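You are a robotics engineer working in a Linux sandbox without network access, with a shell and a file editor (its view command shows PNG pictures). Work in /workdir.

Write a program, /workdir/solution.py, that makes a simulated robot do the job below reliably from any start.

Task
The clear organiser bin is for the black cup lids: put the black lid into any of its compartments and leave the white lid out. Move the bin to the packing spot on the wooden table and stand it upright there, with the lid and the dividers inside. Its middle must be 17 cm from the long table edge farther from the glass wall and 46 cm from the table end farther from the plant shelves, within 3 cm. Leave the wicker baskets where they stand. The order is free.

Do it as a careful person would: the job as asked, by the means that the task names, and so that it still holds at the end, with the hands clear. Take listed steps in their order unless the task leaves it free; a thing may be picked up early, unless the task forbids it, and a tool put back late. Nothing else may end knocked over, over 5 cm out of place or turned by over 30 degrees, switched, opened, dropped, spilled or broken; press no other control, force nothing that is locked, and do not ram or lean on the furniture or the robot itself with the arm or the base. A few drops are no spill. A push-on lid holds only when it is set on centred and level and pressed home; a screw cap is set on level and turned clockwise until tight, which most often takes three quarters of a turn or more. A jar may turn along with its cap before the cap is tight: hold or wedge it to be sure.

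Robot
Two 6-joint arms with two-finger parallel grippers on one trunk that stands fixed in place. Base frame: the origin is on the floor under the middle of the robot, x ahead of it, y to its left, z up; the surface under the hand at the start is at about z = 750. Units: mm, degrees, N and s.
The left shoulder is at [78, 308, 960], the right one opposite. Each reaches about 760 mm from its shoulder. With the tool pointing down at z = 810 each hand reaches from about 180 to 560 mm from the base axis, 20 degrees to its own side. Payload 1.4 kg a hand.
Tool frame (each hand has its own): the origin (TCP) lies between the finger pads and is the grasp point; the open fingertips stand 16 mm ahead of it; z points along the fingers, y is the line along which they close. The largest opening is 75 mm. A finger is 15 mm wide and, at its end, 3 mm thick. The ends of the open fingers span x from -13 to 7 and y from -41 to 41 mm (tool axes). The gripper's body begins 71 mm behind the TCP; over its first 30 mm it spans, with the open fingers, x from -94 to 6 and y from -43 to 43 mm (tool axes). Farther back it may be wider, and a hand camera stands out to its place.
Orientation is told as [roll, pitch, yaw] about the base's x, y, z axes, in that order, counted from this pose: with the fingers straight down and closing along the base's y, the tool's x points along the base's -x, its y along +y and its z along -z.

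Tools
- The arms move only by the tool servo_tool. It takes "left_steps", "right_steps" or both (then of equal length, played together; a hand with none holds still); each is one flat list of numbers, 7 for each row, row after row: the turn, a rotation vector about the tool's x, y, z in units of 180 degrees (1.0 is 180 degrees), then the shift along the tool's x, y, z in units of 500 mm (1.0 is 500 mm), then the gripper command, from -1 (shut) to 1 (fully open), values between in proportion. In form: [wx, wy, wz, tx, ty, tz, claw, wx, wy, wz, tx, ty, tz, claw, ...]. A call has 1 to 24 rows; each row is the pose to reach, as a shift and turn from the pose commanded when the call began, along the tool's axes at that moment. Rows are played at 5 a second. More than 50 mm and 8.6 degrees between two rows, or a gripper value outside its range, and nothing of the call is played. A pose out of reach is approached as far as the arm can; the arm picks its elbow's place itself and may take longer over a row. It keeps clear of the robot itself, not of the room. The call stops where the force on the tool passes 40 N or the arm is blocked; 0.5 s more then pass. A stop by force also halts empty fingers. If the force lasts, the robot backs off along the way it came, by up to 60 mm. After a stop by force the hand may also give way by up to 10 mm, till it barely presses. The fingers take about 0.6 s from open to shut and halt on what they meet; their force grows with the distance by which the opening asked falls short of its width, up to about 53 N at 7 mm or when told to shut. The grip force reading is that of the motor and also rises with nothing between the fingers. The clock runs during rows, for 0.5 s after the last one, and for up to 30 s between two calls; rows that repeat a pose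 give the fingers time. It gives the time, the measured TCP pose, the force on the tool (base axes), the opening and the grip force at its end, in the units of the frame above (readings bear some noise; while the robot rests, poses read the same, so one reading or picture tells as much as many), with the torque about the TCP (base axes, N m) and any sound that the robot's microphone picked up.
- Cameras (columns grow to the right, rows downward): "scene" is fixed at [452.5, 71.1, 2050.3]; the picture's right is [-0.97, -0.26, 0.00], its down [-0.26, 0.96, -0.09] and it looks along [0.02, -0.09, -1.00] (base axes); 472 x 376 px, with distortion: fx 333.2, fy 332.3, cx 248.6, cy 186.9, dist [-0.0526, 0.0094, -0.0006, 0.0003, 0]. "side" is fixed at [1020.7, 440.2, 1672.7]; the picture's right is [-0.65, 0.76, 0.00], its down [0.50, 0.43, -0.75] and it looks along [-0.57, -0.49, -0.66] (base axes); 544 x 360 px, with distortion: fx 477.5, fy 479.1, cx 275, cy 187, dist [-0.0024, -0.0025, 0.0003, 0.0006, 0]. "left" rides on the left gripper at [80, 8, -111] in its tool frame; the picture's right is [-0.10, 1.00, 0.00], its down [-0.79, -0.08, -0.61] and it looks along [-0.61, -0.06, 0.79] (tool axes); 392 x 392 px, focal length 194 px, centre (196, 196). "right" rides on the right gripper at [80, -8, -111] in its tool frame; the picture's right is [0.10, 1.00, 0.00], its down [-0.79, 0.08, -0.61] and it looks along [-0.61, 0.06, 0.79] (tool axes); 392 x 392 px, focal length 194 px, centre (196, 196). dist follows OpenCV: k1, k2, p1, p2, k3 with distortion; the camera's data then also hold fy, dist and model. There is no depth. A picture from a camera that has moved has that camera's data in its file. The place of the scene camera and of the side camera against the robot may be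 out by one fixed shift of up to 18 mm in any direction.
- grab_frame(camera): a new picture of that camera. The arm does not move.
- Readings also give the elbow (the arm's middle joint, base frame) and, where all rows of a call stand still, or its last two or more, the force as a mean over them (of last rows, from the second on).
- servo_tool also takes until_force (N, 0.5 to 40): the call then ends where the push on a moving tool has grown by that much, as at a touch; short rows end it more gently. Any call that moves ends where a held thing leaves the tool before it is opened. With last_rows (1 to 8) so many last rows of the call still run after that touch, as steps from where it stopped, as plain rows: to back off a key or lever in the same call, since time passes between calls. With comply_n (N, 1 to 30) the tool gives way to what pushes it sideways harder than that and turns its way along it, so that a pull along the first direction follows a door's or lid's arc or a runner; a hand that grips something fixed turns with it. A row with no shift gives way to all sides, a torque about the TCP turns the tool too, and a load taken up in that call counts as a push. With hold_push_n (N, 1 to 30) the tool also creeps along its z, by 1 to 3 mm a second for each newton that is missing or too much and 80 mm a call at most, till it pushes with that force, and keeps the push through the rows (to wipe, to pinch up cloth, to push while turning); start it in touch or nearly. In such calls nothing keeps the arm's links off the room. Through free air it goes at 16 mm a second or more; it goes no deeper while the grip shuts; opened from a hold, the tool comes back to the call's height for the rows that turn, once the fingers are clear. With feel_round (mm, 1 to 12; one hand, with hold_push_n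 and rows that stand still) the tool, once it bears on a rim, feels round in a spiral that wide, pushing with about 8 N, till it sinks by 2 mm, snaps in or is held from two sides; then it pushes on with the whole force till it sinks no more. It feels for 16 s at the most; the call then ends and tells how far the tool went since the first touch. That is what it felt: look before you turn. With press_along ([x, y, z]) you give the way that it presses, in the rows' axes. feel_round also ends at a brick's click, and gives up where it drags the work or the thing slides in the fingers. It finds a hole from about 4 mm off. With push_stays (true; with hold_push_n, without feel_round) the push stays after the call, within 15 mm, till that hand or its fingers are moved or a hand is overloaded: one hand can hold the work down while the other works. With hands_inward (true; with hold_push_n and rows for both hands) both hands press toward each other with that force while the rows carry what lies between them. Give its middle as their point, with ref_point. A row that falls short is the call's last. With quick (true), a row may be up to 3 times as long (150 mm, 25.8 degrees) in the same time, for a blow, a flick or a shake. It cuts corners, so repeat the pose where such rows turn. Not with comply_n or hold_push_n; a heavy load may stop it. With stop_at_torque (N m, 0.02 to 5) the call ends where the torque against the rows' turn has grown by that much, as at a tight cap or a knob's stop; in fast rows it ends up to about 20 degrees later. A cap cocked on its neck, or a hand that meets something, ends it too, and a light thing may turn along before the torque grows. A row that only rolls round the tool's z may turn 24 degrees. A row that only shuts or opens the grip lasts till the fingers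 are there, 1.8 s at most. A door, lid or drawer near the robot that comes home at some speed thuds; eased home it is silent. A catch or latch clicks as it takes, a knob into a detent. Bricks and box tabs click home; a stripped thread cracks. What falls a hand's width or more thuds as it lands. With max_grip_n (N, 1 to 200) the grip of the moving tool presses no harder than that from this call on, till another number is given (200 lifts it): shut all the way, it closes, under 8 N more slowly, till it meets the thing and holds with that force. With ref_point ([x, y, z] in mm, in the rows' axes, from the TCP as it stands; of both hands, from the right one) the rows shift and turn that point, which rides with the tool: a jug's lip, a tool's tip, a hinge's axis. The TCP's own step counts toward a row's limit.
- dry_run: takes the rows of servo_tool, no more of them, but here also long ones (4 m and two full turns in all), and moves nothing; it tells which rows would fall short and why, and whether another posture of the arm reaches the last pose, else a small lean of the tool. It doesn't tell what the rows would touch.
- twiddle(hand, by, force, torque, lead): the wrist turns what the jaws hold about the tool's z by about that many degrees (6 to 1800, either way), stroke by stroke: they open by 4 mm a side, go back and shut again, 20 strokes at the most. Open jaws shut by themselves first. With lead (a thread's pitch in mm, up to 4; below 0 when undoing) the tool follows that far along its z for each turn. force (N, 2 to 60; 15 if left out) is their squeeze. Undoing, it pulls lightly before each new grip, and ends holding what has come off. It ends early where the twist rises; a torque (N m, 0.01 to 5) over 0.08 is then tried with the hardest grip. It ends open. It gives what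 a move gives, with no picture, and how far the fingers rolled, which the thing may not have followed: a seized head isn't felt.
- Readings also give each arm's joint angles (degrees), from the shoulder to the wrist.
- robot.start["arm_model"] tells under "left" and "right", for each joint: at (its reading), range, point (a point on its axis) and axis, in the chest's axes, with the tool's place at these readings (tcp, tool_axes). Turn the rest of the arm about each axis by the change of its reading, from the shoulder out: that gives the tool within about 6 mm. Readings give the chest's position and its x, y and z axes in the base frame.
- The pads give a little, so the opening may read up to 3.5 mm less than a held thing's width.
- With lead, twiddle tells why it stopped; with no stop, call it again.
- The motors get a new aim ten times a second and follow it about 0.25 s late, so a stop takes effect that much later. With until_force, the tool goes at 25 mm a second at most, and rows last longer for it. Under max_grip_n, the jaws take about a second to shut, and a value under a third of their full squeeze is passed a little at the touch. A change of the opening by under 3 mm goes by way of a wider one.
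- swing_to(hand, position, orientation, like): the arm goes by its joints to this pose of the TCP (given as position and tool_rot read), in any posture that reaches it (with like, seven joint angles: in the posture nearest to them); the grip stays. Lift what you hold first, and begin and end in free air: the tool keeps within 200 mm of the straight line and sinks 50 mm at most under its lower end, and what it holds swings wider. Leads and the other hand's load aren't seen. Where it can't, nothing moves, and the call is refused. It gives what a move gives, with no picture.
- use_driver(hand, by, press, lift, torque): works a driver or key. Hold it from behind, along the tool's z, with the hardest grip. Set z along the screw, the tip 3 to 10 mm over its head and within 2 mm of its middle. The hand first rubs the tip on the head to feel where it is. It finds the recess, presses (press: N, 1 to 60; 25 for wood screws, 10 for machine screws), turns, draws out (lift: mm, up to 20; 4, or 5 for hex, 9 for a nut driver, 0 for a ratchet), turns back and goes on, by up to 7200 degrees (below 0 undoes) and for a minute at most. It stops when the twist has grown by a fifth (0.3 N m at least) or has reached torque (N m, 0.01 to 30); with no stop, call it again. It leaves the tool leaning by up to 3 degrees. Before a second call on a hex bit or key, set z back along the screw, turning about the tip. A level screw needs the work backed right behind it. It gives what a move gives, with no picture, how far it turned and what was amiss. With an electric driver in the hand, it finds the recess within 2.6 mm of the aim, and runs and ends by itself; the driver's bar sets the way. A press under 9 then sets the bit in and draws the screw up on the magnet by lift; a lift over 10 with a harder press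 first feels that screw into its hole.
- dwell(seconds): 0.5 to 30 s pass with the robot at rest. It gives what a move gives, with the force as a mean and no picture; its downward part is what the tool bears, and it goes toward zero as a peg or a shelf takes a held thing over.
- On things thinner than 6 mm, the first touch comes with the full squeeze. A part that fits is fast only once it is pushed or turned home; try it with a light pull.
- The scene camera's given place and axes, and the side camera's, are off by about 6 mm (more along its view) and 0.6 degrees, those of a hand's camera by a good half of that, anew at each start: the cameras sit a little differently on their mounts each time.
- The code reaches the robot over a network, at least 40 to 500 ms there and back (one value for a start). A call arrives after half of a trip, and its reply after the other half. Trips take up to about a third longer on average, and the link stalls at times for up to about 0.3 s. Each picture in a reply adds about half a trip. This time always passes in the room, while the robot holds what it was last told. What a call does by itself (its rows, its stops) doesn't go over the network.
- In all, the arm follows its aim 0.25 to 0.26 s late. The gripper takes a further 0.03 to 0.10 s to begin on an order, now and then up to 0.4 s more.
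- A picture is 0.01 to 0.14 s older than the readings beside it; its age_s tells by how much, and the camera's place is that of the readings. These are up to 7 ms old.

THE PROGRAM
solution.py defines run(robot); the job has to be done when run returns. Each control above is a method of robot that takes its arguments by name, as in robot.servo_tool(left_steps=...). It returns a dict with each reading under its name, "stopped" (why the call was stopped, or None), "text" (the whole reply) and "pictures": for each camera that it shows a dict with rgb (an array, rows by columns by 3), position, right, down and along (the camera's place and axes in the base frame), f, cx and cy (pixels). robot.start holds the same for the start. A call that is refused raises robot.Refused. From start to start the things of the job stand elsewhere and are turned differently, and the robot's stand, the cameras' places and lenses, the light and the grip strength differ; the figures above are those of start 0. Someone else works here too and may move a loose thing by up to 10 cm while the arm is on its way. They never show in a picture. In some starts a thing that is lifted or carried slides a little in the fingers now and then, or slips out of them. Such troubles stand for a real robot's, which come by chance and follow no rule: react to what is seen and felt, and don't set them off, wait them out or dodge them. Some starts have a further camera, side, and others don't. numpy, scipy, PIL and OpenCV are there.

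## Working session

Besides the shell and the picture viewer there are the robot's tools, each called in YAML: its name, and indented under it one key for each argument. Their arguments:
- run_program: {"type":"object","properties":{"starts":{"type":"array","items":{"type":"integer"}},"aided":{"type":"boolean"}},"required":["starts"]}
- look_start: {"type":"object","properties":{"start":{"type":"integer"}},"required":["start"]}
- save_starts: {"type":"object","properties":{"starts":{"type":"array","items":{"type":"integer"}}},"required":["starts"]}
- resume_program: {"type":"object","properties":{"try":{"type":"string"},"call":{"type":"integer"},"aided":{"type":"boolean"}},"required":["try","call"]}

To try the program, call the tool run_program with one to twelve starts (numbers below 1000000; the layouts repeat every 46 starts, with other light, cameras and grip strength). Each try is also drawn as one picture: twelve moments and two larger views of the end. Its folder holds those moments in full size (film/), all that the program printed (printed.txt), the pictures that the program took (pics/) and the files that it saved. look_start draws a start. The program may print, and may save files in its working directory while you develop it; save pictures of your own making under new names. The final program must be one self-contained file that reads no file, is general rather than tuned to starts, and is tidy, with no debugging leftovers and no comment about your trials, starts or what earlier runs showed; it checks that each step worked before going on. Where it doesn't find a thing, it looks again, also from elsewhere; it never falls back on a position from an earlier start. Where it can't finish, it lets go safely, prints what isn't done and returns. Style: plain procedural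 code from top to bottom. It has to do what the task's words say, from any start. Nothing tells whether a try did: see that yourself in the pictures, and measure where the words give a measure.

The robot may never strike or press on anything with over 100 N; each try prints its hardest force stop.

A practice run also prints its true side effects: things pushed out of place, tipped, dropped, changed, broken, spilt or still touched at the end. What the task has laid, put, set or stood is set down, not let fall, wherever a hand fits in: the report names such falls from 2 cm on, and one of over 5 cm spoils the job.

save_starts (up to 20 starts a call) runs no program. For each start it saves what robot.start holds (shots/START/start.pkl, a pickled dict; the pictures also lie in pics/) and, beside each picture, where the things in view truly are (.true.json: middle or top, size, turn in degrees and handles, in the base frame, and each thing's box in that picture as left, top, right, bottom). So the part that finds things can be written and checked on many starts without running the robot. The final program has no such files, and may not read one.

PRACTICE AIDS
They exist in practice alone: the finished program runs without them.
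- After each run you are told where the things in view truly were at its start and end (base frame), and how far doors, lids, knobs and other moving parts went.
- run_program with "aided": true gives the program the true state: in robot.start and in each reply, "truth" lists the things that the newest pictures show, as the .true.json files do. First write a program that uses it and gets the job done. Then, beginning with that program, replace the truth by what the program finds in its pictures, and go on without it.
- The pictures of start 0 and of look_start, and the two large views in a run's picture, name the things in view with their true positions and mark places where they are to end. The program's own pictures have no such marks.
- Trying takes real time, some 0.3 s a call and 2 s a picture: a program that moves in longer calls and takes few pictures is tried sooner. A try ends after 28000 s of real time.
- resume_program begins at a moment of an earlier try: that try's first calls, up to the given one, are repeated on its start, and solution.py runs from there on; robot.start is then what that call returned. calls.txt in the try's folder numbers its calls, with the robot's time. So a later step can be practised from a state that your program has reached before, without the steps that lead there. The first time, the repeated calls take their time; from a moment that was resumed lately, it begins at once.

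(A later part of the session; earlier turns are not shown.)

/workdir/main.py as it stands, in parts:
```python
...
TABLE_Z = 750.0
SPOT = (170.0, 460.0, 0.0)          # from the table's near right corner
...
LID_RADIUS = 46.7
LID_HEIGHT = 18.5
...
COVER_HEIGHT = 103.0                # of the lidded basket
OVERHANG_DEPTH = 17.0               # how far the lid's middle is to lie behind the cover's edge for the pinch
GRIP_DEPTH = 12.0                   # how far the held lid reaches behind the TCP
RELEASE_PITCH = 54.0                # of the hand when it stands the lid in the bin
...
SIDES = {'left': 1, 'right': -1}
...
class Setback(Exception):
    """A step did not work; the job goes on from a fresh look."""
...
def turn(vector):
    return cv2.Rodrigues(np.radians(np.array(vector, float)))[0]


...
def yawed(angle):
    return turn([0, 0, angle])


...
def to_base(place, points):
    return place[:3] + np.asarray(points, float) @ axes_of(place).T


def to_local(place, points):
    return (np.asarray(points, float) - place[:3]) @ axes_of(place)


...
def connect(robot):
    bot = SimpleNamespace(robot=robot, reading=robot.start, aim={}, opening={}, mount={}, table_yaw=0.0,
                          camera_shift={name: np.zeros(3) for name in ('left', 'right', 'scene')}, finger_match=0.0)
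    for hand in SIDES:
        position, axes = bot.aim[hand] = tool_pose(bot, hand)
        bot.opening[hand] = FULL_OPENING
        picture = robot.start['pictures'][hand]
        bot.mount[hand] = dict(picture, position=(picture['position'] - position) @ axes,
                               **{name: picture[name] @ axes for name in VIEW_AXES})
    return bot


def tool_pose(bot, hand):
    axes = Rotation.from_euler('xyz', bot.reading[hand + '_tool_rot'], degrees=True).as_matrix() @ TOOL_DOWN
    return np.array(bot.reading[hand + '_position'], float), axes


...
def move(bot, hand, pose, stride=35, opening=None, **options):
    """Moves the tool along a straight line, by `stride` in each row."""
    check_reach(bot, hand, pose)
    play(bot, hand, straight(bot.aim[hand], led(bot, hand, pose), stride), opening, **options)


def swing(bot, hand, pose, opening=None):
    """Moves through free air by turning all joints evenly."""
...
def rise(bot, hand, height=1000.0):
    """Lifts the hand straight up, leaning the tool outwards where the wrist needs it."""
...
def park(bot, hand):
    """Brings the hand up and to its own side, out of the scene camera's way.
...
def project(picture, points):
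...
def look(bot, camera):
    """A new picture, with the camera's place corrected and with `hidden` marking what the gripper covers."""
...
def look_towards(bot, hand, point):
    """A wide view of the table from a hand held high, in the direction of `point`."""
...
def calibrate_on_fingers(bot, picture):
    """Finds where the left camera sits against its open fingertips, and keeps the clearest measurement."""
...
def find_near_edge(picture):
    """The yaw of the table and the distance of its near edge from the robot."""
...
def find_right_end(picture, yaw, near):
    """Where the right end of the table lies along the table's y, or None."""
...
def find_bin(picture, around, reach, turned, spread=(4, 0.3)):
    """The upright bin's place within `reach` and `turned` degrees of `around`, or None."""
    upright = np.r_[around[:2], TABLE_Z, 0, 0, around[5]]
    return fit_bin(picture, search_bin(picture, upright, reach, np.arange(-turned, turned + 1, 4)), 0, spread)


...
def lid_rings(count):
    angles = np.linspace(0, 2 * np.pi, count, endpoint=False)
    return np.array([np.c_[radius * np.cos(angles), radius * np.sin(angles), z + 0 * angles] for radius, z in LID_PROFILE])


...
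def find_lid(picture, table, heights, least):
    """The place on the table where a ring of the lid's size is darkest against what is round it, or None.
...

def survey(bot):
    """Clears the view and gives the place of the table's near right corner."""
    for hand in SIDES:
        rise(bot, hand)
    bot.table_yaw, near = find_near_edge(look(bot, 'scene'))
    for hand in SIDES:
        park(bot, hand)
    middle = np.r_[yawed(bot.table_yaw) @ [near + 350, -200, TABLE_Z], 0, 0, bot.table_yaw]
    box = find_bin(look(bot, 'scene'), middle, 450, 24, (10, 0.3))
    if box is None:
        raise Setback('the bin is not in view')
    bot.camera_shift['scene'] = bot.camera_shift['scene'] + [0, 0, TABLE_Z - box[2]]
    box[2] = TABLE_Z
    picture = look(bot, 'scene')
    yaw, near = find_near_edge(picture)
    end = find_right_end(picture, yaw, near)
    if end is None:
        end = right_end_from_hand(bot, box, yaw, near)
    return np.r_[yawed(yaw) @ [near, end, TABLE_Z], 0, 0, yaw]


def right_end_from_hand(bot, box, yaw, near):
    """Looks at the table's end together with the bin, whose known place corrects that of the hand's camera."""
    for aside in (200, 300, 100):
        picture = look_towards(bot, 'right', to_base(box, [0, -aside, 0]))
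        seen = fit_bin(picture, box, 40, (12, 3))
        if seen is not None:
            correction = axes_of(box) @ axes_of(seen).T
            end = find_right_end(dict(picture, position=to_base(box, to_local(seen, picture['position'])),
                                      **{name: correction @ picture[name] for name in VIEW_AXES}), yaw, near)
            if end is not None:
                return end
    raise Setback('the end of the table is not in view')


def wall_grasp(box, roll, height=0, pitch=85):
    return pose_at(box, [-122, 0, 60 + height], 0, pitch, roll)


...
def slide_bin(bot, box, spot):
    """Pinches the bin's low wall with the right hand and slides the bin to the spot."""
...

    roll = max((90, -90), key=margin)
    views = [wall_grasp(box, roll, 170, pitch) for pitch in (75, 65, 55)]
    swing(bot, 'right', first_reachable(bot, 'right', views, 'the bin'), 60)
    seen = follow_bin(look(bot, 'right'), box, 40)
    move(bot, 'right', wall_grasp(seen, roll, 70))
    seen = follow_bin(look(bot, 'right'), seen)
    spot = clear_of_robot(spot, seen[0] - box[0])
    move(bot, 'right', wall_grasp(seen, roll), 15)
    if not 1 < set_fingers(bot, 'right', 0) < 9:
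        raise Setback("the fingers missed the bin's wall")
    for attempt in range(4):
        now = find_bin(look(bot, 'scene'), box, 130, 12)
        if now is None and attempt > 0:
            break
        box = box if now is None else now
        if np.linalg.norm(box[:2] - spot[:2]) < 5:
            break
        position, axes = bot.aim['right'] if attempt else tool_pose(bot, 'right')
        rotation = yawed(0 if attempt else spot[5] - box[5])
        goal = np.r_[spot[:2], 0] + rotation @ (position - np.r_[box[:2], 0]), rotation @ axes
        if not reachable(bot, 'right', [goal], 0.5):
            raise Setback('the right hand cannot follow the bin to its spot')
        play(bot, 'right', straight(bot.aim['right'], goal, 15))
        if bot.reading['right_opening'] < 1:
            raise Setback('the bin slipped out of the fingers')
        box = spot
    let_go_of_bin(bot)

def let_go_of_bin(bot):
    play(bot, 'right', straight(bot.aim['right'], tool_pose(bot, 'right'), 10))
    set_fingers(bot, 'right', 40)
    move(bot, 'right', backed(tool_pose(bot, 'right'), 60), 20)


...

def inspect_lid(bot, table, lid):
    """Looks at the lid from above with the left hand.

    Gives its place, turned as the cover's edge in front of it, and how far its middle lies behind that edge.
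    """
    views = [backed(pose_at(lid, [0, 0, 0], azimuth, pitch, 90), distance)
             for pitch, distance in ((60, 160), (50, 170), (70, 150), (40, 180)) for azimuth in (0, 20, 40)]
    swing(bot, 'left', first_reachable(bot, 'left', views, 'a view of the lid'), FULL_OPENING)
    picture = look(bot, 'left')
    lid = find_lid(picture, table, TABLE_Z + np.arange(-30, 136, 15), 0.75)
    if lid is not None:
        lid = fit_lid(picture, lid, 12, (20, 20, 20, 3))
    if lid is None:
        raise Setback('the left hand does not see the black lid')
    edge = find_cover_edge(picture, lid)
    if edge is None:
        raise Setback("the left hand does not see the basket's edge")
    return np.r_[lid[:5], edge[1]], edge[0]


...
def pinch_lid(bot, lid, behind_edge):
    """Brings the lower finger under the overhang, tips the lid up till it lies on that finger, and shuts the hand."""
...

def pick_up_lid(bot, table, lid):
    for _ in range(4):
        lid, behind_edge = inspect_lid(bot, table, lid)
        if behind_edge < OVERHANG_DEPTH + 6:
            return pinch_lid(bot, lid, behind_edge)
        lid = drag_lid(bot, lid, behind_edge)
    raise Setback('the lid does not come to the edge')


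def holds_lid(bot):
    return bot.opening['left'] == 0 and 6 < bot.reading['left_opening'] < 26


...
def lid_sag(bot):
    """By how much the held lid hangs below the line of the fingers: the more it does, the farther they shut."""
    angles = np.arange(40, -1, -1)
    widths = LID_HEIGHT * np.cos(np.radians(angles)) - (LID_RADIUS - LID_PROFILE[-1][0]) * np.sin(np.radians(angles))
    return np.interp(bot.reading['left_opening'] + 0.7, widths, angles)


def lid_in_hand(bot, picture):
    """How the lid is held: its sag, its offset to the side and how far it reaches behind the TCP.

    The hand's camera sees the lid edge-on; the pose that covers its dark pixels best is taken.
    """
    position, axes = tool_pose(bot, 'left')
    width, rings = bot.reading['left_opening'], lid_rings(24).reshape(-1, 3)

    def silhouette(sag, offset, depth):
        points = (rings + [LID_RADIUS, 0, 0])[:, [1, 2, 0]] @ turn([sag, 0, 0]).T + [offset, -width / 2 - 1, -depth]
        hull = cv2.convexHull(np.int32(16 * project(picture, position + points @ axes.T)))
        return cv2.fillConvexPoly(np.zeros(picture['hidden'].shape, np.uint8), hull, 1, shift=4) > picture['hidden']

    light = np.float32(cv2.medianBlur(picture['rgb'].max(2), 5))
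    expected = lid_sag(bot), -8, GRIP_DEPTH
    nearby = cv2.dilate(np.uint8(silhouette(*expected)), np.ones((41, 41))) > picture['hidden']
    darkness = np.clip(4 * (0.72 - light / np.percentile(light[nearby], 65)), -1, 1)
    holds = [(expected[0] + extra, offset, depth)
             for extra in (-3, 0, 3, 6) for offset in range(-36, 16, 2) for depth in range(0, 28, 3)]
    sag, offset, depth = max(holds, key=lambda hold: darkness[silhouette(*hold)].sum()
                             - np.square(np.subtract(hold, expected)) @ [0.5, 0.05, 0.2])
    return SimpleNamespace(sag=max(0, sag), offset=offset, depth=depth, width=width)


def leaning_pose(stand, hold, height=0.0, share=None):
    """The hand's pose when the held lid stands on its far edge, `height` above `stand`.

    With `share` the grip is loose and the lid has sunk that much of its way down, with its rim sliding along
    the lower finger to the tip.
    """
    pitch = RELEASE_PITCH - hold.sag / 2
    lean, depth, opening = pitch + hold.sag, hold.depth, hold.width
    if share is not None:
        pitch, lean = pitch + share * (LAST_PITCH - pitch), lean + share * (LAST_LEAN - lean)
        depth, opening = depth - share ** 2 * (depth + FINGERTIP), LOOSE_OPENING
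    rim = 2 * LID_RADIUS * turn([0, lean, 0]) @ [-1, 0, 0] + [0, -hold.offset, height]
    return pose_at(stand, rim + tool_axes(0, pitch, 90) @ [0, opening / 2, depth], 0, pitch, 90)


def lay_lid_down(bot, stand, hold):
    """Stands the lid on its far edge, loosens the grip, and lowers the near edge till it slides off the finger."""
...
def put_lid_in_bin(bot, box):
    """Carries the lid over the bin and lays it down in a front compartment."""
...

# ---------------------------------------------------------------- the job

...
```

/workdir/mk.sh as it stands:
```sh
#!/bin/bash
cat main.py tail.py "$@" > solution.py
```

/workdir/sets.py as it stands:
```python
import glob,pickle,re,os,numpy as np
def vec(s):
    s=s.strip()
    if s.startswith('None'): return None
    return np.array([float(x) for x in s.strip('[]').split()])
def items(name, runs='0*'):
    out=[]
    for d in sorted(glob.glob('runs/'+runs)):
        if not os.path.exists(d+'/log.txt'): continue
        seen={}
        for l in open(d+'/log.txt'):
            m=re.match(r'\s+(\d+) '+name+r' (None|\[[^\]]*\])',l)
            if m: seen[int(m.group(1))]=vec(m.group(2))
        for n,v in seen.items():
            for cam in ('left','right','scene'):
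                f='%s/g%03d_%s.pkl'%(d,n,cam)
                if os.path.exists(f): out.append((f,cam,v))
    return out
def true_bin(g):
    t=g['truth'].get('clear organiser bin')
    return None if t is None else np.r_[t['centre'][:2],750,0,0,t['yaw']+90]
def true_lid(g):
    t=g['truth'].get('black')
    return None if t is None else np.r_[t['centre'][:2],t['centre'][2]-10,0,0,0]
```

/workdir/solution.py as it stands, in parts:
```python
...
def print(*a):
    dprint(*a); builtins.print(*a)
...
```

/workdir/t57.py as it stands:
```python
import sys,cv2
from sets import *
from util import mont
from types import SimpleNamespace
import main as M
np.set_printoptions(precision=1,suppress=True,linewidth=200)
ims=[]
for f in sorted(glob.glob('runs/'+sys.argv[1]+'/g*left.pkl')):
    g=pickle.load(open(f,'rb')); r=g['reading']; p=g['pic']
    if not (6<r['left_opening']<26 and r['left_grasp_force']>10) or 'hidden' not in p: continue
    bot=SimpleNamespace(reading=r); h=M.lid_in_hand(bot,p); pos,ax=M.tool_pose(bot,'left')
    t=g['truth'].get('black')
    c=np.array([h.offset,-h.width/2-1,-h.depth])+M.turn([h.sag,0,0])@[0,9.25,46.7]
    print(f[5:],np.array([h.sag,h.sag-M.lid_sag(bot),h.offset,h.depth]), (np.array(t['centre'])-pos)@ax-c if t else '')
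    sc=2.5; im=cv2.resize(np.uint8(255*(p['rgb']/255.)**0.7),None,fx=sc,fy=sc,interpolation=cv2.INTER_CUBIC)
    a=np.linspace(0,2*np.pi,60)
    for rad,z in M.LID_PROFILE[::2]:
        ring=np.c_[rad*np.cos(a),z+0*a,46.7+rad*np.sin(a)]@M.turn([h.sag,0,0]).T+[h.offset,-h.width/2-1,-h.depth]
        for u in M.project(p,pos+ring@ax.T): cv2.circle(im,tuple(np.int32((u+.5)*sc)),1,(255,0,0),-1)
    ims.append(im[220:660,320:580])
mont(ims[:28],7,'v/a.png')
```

View /workdir/v/a.png

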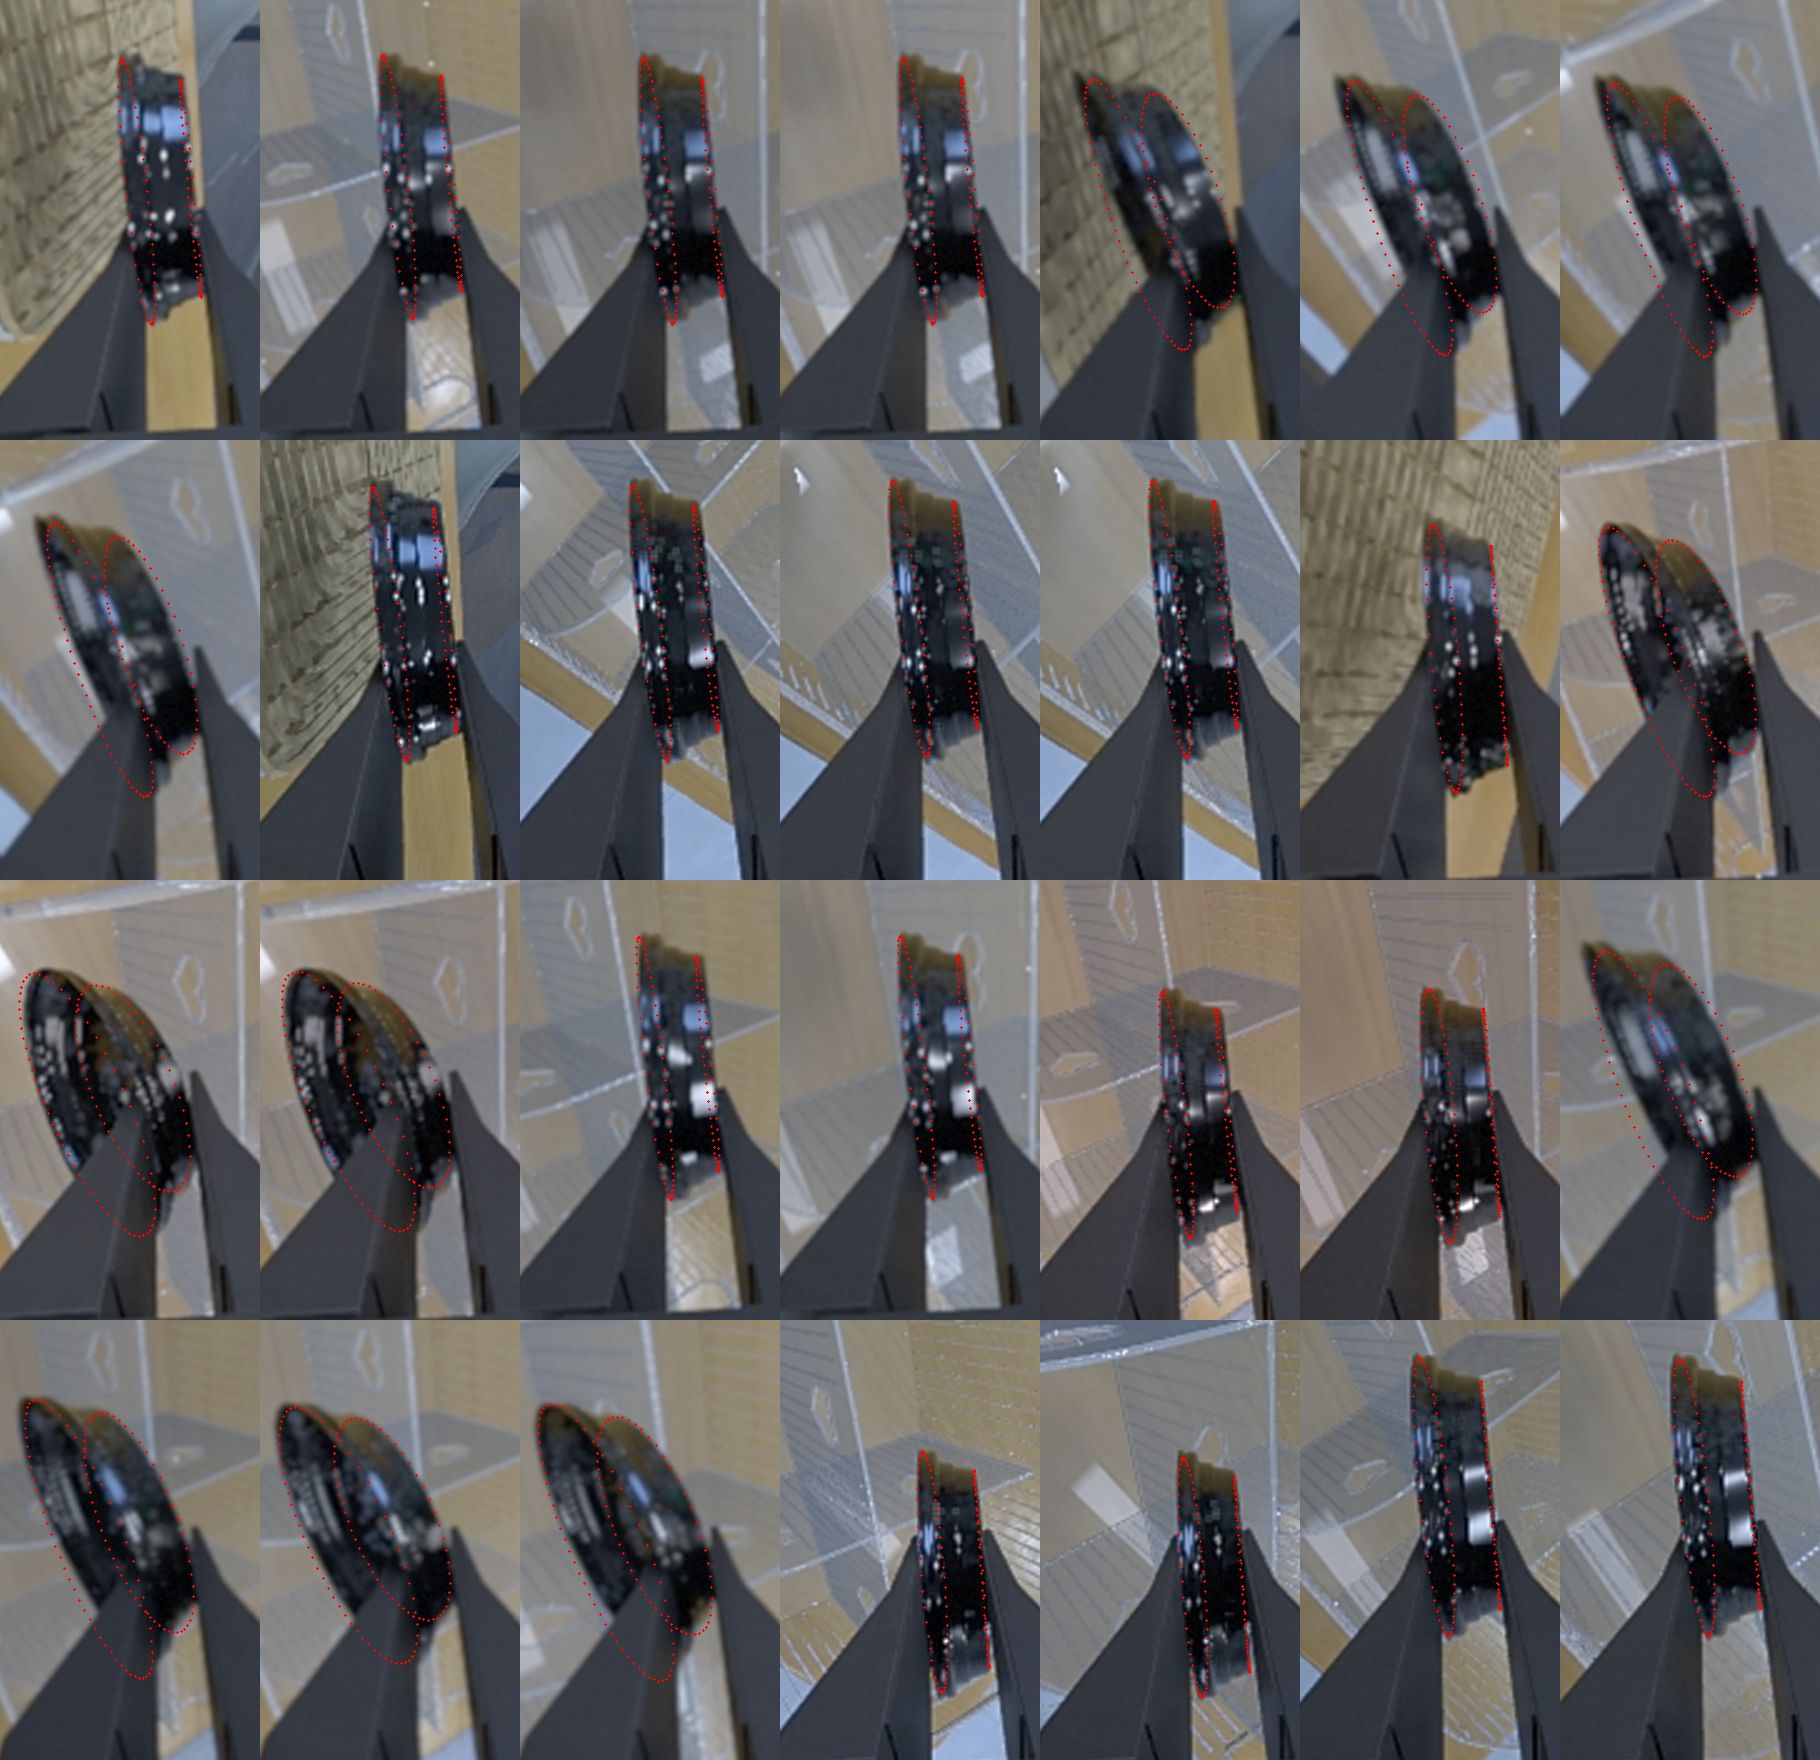

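```bash
cd /workdir && python - <<'E'
s=open('main.py').read()
a=s.index('def lid_in_hand('); b=s.index('def leaning_pose(')
s=s[:a]+'''def lid_in_hand(bot, picture):
    """How the lid is held: its sag, its offset to the side and how far its rim reaches behind the TCP.

    The hand's camera sees the lid edge-on; the hold that covers its dark pixels best is taken.
    """
    position, axes = tool_pose(bot, 'left')
    rings = (lid_rings(24).reshape(-1, 3) + [LID_RADIUS, 0, 0])[:, [1, 2, 0]]

    def hold_of(sag, offset):
        return SimpleNamespace(sag=sag, offset=offset, width=bot.reading['left_opening'],
                               depth=GRIP_DEPTH + 0.8 * LID_HEIGHT * np.sin(np.radians(sag)))

    def silhouette(hold):
        points = rings @ turn([hold.sag, 0, 0]).T + [hold.offset, -hold.width / 2 - 1, -hold.depth]
        hull = cv2.convexHull(np.int32(16 * project(picture, position + points @ axes.T)))
        return cv2.fillConvexPoly(np.zeros(picture['hidden'].shape, np.uint8), hull, 1, shift=4) > picture['hidden']

    light = np.float32(cv2.medianBlur(picture['rgb'].max(2), 5))
    nearby = cv2.dilate(np.uint8(silhouette(hold_of(lid_sag(bot), -8))), np.ones((41, 41))) > picture['hidden']
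    darkness = np.clip(4 * (0.75 - light / np.percentile(light[nearby], 65)), -1, 1)
    holds = [hold_of(lid_sag(bot) * factor, offset) for factor in (1, 1.2) for offset in range(-36, 16)]
    return max(holds, key=lambda hold: darkness[silhouette(hold)].sum() - 0.05 * (hold.offset + 8) ** 2)


'''+s[b:]
s=s.replace("GRIP_DEPTH = 12.0 ","GRIP_DEPTH = 9.0  ")
open('main.py','w').write(s)
E
python t57.py '01[46]*' | cut -c1-100
```

```text
014_start0/g052_left.pkl [2.  0.  0.  9.5] [ 2.6 -0.5  0. ]
014_start0/g055_left.pkl [2.  0.  0.  9.5] [1.  1.4 2.3]
014_start0/g057_left.pkl [2.  0.  0.  9.5] [2.7 1.7 3.1]
014_start0/g058_left.pkl [2.  0.  0.  9.5] [2.7 1.7 3.1]
014_start12/g061_left.pkl [23.1  0.  -5.  14.8] [  4.1   4.2 -11.5]
014_start12/g064_left.pkl [26.8  4.5 -3.  15.7] [-7.9  0.8 -3.3]
014_start12/g066_left.pkl [22.3  0.  -6.  14.6] [-2.5 -2.  -4.2]
014_start12/g067_left.pkl [26.8  4.5 -3.  15.7] [-5.5  1.6 -2.3]
014_start3/g055_left.pkl [ 0.  0. -1.  9.] [-2.2  4.1 -3.8]
014_start3/g058_left.pkl [ 0.  0. -1.  9.] [-6.5  2.1  1.6]
014_start3/g060_left.pkl [ 0.  0. -1.  9.] [-6.6  1.   2.1]
014_start3/g061_left.pkl [ 0.  0. -1.  9.] [-6.6  1.   2.1]
014_start9/g052_left.pkl [  0.   0. -15.   9.] [ 3.2  0.  -3.9]
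014_start9/g055_left.pkl [ 25.    0.  -10.   15.3] [-2.4 -2.8 -4.3]
014_start9/g057_left.pkl [ 28.3   0.  -11.   16. ] [-5.5 -3.7 -0.9]
014_start9/g058_left.pkl [ 28.3   0.  -11.   16. ] [-5.5 -3.7 -0.9]
016_start0/g070_left.pkl [0. 0. 0. 9.] [1.2 0.5 3. ]
016_start0/g072_left.pkl [ 0.  0. -1.  9.] [4.8 1.6 4.1]
016_start1/g070_left.pkl [  0.   0. -15.   9.] [-1.6 -2.3  0.2]
016_start1/g072_left.pkl [  0.   0. -17.   9.] [ 1.5 -2.7  0.6]
016_start12/g067_left.pkl [28.6  4.8  1.  16.1] [-6.5 -1.9 -2.4]
016_start12/g075_left.pkl [27.2  0.  -5.  15.8] [-6.4 -6.4 -0.2]
016_start12/g083_left.pkl [29.4  0.  -5.  16.3] [-8.2 -6.   1. ]
016_start12/g085_left.pkl [29.4  0.  -4.  16.3] [-7.8 -3.9  2. ]
016_start29/g075_left.pkl [  0.   0. -21.   9.] [-0.1 -1.1  2.2]
016_start29/g077_left.pkl [  0.   0. -25.   9.] [ 4.3 -0.6  3.4]
016_start3/g073_left.pkl [0.7 0.  0.  9.2] [-6.1  0.8  2.8]
016_start3/g075_left.pkl [0.7 0.  0.  9.2] [-6.2  0.8  2.7]
016_start32/g068_left.pkl [ 4.5  0.  -9.  10.2] [ 1.6 -6.3 -0.2]
016_start32/g070_left.pkl [ 4.5  0.  -8.  10.2] [ 0.6 -5.9 -0.5]
016_start6/g109_left.pkl [  0.   0. -17.   9.] [ 1.6 13.5  5.1]
016_start6/g111_left.pkl [  4.5   0.  -21.   10.2] [ 3.1 16.4  4.5]
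016_start9/g073_left.pkl [ 27.2   4.5 -11.   15.8] [-3.5  0.3 -4.4]
016_start9/g075_left.pkl [ 27.2   4.5 -11.   15.8] [-3.6  1.1 -5.4]
```

```bash
cd /workdir && python - <<'E'
s=open('main.py').read()
a=s.index('def lid_in_hand('); b=s.index('def leaning_pose(')
s=s[:a]+'''def lid_in_hand(bot, picture):
    """How the lid is held: its sag, its offset to the side and how far its rim reaches behind the TCP.

    The hand's camera sees the lid edge-on; the offset that covers its dark pixels best is taken.
    """
    (position, axes), sag, width = tool_pose(bot, 'left'), lid_sag(bot), bot.reading['left_opening']
    depth = GRIP_DEPTH + 0.8 * LID_HEIGHT * np.sin(np.radians(sag))
    rings = (lid_rings(24).reshape(-1, 3) + [LID_RADIUS, 0, 0])[:, [1, 2, 0]] @ turn([sag, 0, 0]).T

    def silhouette(offset):
        hull = cv2.convexHull(np.int32(16 * project(picture, position + (rings + [offset, -width / 2 - 1, -depth]) @ axes.T)))
        return cv2.fillConvexPoly(np.zeros(picture['hidden'].shape, np.uint8), hull, 1, shift=4) > picture['hidden']

    light = np.float32(cv2.medianBlur(picture['rgb'].max(2), 5))
    nearby = cv2.dilate(np.uint8(silhouette(-8)), np.ones((41, 41))) > picture['hidden']
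    darkness = np.clip(4 * (0.75 - light / np.percentile(light[nearby], 65)), -1, 1)
    offset = max(range(-36, 16), key=lambda offset: darkness[silhouette(offset)].sum() - 0.05 * (offset + 8) ** 2)
    return SimpleNamespace(sag=sag, offset=offset, depth=depth, width=width)


'''+s[b:]
a=s.index('def survey('); b=s.index('def right_end_from_hand(')
s=s[:a]+'''def survey(bot):
    """Clears the view and gives the place of the table's near right corner."""
    for hand in SIDES:
        rise(bot, hand)
    bot.table_yaw, near = find_near_edge(look(bot, 'scene'))
    for hand in SIDES:
        park(bot, hand)
    picture = look(bot, 'scene')
    middle = np.r_[yawed(bot.table_yaw) @ [near + 350, -200, TABLE_Z], 0, 0, bot.table_yaw]
    box = find_bin(picture, middle, 450, 24, (10, 0.3))
    if box is None:
        box = look_for_bin(bot, middle)
    else:
        correction = np.array([0, 0, TABLE_Z - box[2]])
        bot.camera_shift['scene'] += correction
        picture['position'] += correction
        box[:3] += correction
    yaw, near = find_near_edge(picture)
    end = find_right_end(picture, yaw, near)
    if end is None:
        end = right_end_from_hand(bot, box, yaw, near)
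    return np.r_[yawed(yaw) @ [near, end, TABLE_Z], 0, 0, yaw]


def look_for_bin(bot, around):
    """Looks over the table with the right hand for a bin that the scene camera does not show."""
    for aside in (0, -250, 250):
        box = find_bin(look_towards(bot, 'right', to_base(around, [0, aside, 0])), around, 450, 32, (12, 3))
        if box is not None:
            return np.r_[box[:2], TABLE_Z, 0, 0, box[5]]
    raise Setback('the bin is nowhere in view')


'''+s[b:]
s=s.replace('''def inspect_lid(bot, table, lid):''','''def look_for_lid(bot, table, box):
    """Looks into the bin and over the table with the left hand for a lid that the scene camera does not show."""
    for point in (box[:3], *to_base(table, [(300, along, 0) for along in (700, 950, 1200)])):
        lid = find_lid(look_towards(bot, 'left', point), table, [TABLE_Z, TABLE_Z + COVER_HEIGHT], 0.7)
        if lid is not None:
            return lid
    raise Setback('the black lid is nowhere in view')


def inspect_lid(bot, table, lid):''')
s=s.replace('''def pick_up_lid(bot, table, lid):
    for _ in range(4):
        lid, behind_edge = inspect_lid(bot, table, lid)
        if behind_edge < OVERHANG_DEPTH + 6:
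            return pinch_lid(bot, lid, behind_edge)
''','''def pick_up_lid(bot, table, lid):
    for _ in range(4):
        lid, behind_edge = inspect_lid(bot, table, lid)
        if behind_edge < OVERHANG_DEPTH + 6:
            bot.lid_source = lid
            return pinch_lid(bot, lid, behind_edge)
''')
s=s.replace("finger_match=0.0)","finger_match=0.0,\n                          lid_source=None)")
a=s.index('# ---------------------------------------------------------------- the job')
s=s[:a]+'''def put_lid_back(bot):
    """Lays the held lid down on the cover that it was taken from."""
    rise(bot, 'left', 1020)
    hold = lid_in_hand(bot, look(bot, 'left'))
    stand = np.r_[to_base(bot.lid_source, [75, 0, 0]), bot.lid_source[3:]]
    swing(bot, 'left', leaning_pose(stand, hold, 60))
    lay_lid_down(bot, stand, hold)


# ---------------------------------------------------------------- the job

def next_step(bot, table, tolerance):
    """Looks at how things stand and does the next thing. Gives what was still undone at that look, or None."""
    for hand in SIDES:
        park(bot, hand)
    picture, spot = look(bot, 'scene'), np.r_[to_base(table, SPOT), table[3:]]
    middle = np.r_[to_base(table, [300, 420, 0]), table[3:]]
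    box = find_bin(picture, middle, 380, 32)
    if box is None:
        box = look_for_bin(bot, middle)
    if np.linalg.norm(box[:2] - spot[:2]) > tolerance:
        bot.undone = 'the bin is not on its spot'
        return slide_bin(bot, box, spot)
    bot.undone = 'the black lid is not in the bin'
    if not holds_lid(bot):
        lid = find_lid(picture, table, [TABLE_Z, TABLE_Z + COVER_HEIGHT], 0.6)
        if lid is None:
            lid = look_for_lid(bot, table, box)
        if np.all(np.abs(to_local(box, lid[:3])[:2]) < [115, 185]):
            bot.undone = None
            return
        pick_up_lid(bot, table, np.r_[lid[:2], TABLE_Z + COVER_HEIGHT, lid[3:]])
    put_lid_in_bin(bot, box)


def attempt(step, bot, *arguments):
    """Runs a step and gives its result; after a setback the bin is let go and the result is None."""
    try:
        return step(bot, *arguments)
    except (Setback, bot.robot.Refused) as setback:
        print('Setback:', setback)
    if bot.holds_bin:
        attempt(let_go_of_bin, bot)


def run(robot):
    bot = connect(robot)
    calibrate_on_fingers(bot, robot.start['pictures']['left'])
    table = None
    for count in range(12):
        if table is None:
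            table = attempt(survey, bot)
        else:
            attempt(next_step, bot, table, min(10 + count, 20))
        if bot.undone is None:
            print('Done: the bin stands on its spot with the black lid in it.')
            return
    if holds_lid(bot):
        attempt(put_lid_back, bot)
    for hand in SIDES:
        attempt(park, bot, hand)
    print('Not done:', bot.undone)
'''
s=s.replace("lid_source=None)","lid_source=None, holds_bin=False, undone='the table was not found, so nothing was moved')")
s=s.replace("""    move(bot, 'right', wall_grasp(seen, roll), 15)
""","""    move(bot, 'right', wall_grasp(seen, roll), 15)
    bot.holds_bin = True
""")
s=s.replace("""def let_go_of_bin(bot):
""","""def let_go_of_bin(bot):
    bot.holds_bin = False
""")
s=s.replace('''"""Looks at how things stand and does the next thing. Gives what was still undone at that look, or None."""''','''"""Looks at how things stand, notes what is still undone, and does it."""''')
s=s.replace("for attempt in range(4):","for stroke in range(4):").replace("if now is None and attempt > 0","if now is None and stroke > 0").replace("if attempt else tool_pose","if stroke else tool_pose").replace("0 if attempt else spot","0 if stroke else spot")
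open('main.py','w').write(s)
E
./mk.sh && python -c "import ast;ast.parse(open('solution.py').read())" && python -m pyflakes main.py
```

```text
python3.13: No module named pyflakes
```

run_program:
  starts: [0,6,9,12,29,32]
  aided: true

```text
start 0: the program ran to its end; ended at 155 s after 101 calls; force stops 0; side effects: none; picture: runs/021_start0/film.png
truly, at the start (base frame, mm): cup lid middle [520.0, 270.0, 863.0], turned -90.0 degrees; clear organiser bin middle [548.0, -341.0, 838.0], turned -90.0 degrees; wooden table top [620.0, 100.0, 750.0], turned -90.0 degrees; long divider middle [543.0, -341.0, 818.0], turned -90.0 degrees; short divider middle [546.0, -281.0, 818.0], turned 0.0 degrees; cup lid middle [370.0, 331.0, 759.0], turned -90.0 degrees; short divider middle [546.0, -401.0, 818.0], turned 0.0 degrees; large basket lid middle [600.0, 350.0, 849.0], turned -90.0 degrees; large lidded basket middle [600.0, 350.0, 797.0], turned -90.0 degrees
truly, at the end (base frame, mm): cup lid middle [306.0, -14.0, 763.0], turned -109.0 degrees; clear organiser bin middle [361.0, -147.0, 838.0], turned -92.0 degrees; wooden table top [620.0, 100.0, 750.0], turned -90.0 degrees; cup lid middle [370.0, 331.0, 759.0], turned -90.0 degrees
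Setback: the lid is not where it was
Done: the bin stands on its spot with the black lid in it.

start 6: the program ran to its end; ended at 208 s after 139 calls; force stops 0; side effects: none; picture: runs/021_start6/film.png
truly, at the start (base frame, mm): cup lid middle [248.0, 558.0, 863.0], turned -45.0 degrees; clear organiser bin middle [510.0, 74.0, 838.0], turned -45.0 degrees; wooden table top [438.0, 509.0, 750.0], turned -45.0 degrees; large basket lid middle [247.0, 672.0, 849.0], turned -45.0 degrees; large lidded basket middle [247.0, 672.0, 797.0], turned -45.0 degrees; cup lid middle [-62.0, 602.0, 759.0], turned -45.0 degrees; short divider middle [551.0, 30.0, 818.0], turned 45.0 degrees; long divider middle [506.0, 71.0, 818.0], turned -45.0 degrees; short divider middle [466.0, 115.0, 818.0], turned 45.0 degrees
truly, at the end (base frame, mm): cup lid middle [287.0, 198.0, 763.0], turned -100.0 degrees; clear organiser bin middle [420.0, 141.0, 838.0], turned -49.0 degrees; wooden table top [438.0, 509.0, 750.0], turned -45.0 degrees; cup lid middle [-62.0, 602.0, 759.0], turned -45.0 degrees; large basket lid middle [247.0, 672.0, 849.0], turned -45.0 degrees; large lidded basket middle [247.0, 672.0, 797.0], turned -45.0 degrees
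Setback: the lid does not come to the edge
Done: the bin stands on its spot with the black lid in it.

start 9: the program ran to its end; ended at 782 s after 581 calls; force stops 0; side effects: none; picture: runs/021_start9/film.png
truly, at the start (base frame, mm): cup lid middle [212.0, 594.0, 863.0], turned -45.0 degrees; clear organiser bin middle [587.0, 8.0, 838.0], turned -45.0 degrees; wooden table top [403.0, 544.0, 750.0], turned -45.0 degrees; short divider middle [544.0, 49.0, 818.0], turned 45.0 degrees; long divider middle [584.0, 4.0, 818.0], turned -45.0 degrees; short divider middle [629.0, -36.0, 818.0], turned 45.0 degrees; large basket lid middle [212.0, 707.0, 849.0], turned -45.0 degrees
truly, at the end (base frame, mm): cup lid middle [196.0, 658.0, 863.0], turned -46.0 degrees; clear organiser bin middle [384.0, 179.0, 838.0], turned -62.0 degrees; wooden table top [403.0, 544.0, 750.0], turned -45.0 degrees; cup lid middle [28.0, 566.0, 759.0], turned -45.0 degrees; large basket lid middle [212.0, 707.0, 849.0], turned -45.0 degrees; large lidded basket middle [212.0, 707.0, 797.0], turned -45.0 degrees
Setback: the left hand stopped: stopped in row 5 (left hand): the held thing left the tool; the commanded pose is now the measured one
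Setback: the lid is not where it was
Setback: the lid does not come to the edge
Setback: the lid does not come to the edge
Setback: the lid does not come to the edge
Setback: the lid is not in the fingers
Setback: the lid is not where it was
Setback: the lid does not come to the edge
Setback: the lid is not in the fingers
Setback: the lid is not where it was
Not done: the black lid is not in the bin

start 12: the program ran to its end; ended at 116 s after 90 calls; force stops 0; side effects: none; picture: runs/021_start12/film.png
truly, at the start (base frame, mm): cup lid middle [520.0, 220.0, 863.0], turned -90.0 degrees; clear organiser bin middle [595.0, -125.0, 838.0], turned -90.0 degrees; wooden table top [620.0, 50.0, 750.0], turned -90.0 degrees; large basket lid middle [600.0, 300.0, 849.0], turned -90.0 degrees; large lidded basket middle [600.0, 300.0, 797.0], turned -90.0 degrees; short divider middle [593.0, -185.0, 818.0], turned 0.0 degrees; long divider middle [590.0, -125.0, 818.0], turned -90.0 degrees; cup lid middle [370.0, 566.0, 759.0], turned -90.0 degrees; short divider middle [593.0, -65.0, 818.0], turned 0.0 degrees
truly, at the end (base frame, mm): cup lid middle [278.0, -63.0, 763.0], turned -87.0 degrees; clear organiser bin middle [346.0, -193.0, 838.0], turned -88.0 degrees; wooden table top [620.0, 50.0, 750.0], turned -90.0 degrees
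Done: the bin stands on its spot with the black lid in it.

start 29: the program ran to its end; ended at 126 s after 89 calls; force stops 0; side effects: none; picture: runs/021_start29/film.png
truly, at the start (base frame, mm): cup lid middle [177.0, 559.0, 863.0], turned -45.0 degrees; clear organiser bin middle [571.0, 29.0, 838.0], turned -45.0 degrees; wooden table top [368.0, 509.0, 750.0], turned -45.0 degrees; short divider middle [527.0, 70.0, 818.0], turned 45.0 degrees; long divider middle [567.0, 25.0, 818.0], turned -45.0 degrees; short divider middle [612.0, -15.0, 818.0], turned 45.0 degrees; large basket lid middle [177.0, 672.0, 849.0], turned -45.0 degrees; cup lid middle [25.0, 498.0, 759.0], turned -45.0 degrees; large lidded basket middle [177.0, 672.0, 797.0], turned -45.0 degrees
truly, at the end (base frame, mm): cup lid middle [257.0, 260.0, 763.0], turned -116.0 degrees; clear organiser bin middle [347.0, 152.0, 838.0], turned -74.0 degrees; wooden table top [368.0, 509.0, 750.0], turned -45.0 degrees; cup lid middle [25.0, 498.0, 759.0], turned -45.0 degrees; large basket lid middle [177.0, 672.0, 849.0], turned -45.0 degrees; large lidded basket middle [177.0, 672.0, 797.0], turned -45.0 degrees
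Setback: the left hand stopped: out of reach
Done: the bin stands on its spot with the black lid in it.

start 32: the program ran to its end; ended at 121 s after 89 calls; force stops 0; side effects: none; picture: runs/021_start32/film.png
truly, at the start (base frame, mm): cup lid middle [247.0, 488.0, 863.0], turned -45.0 degrees; clear organiser bin middle [541.0, 122.0, 838.0], turned -45.0 degrees; wooden table top [438.0, 438.0, 750.0], turned -45.0 degrees; large basket lid middle [247.0, 601.0, 849.0], turned -45.0 degrees; large lidded basket middle [247.0, 601.0, 797.0], turned -45.0 degrees; cup lid middle [56.0, 467.0, 759.0], turned -45.0 degrees; short divider middle [582.0, 78.0, 818.0], turned 45.0 degrees; long divider middle [537.0, 119.0, 818.0], turned -45.0 degrees
truly, at the end (base frame, mm): cup lid middle [294.0, 121.0, 763.0], turned -76.0 degrees; clear organiser bin middle [426.0, 70.0, 838.0], turned -46.0 degrees; wooden table top [438.0, 438.0, 750.0], turned -45.0 degrees; cup lid middle [56.0, 467.0, 759.0], turned -45.0 degrees; large basket lid middle [248.0, 602.0, 849.0], turned -45.0 degrees; large lidded basket middle [247.0, 601.0, 797.0], turned -45.0 degrees
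Done: the bin stands on its spot with the black lid in it.
```

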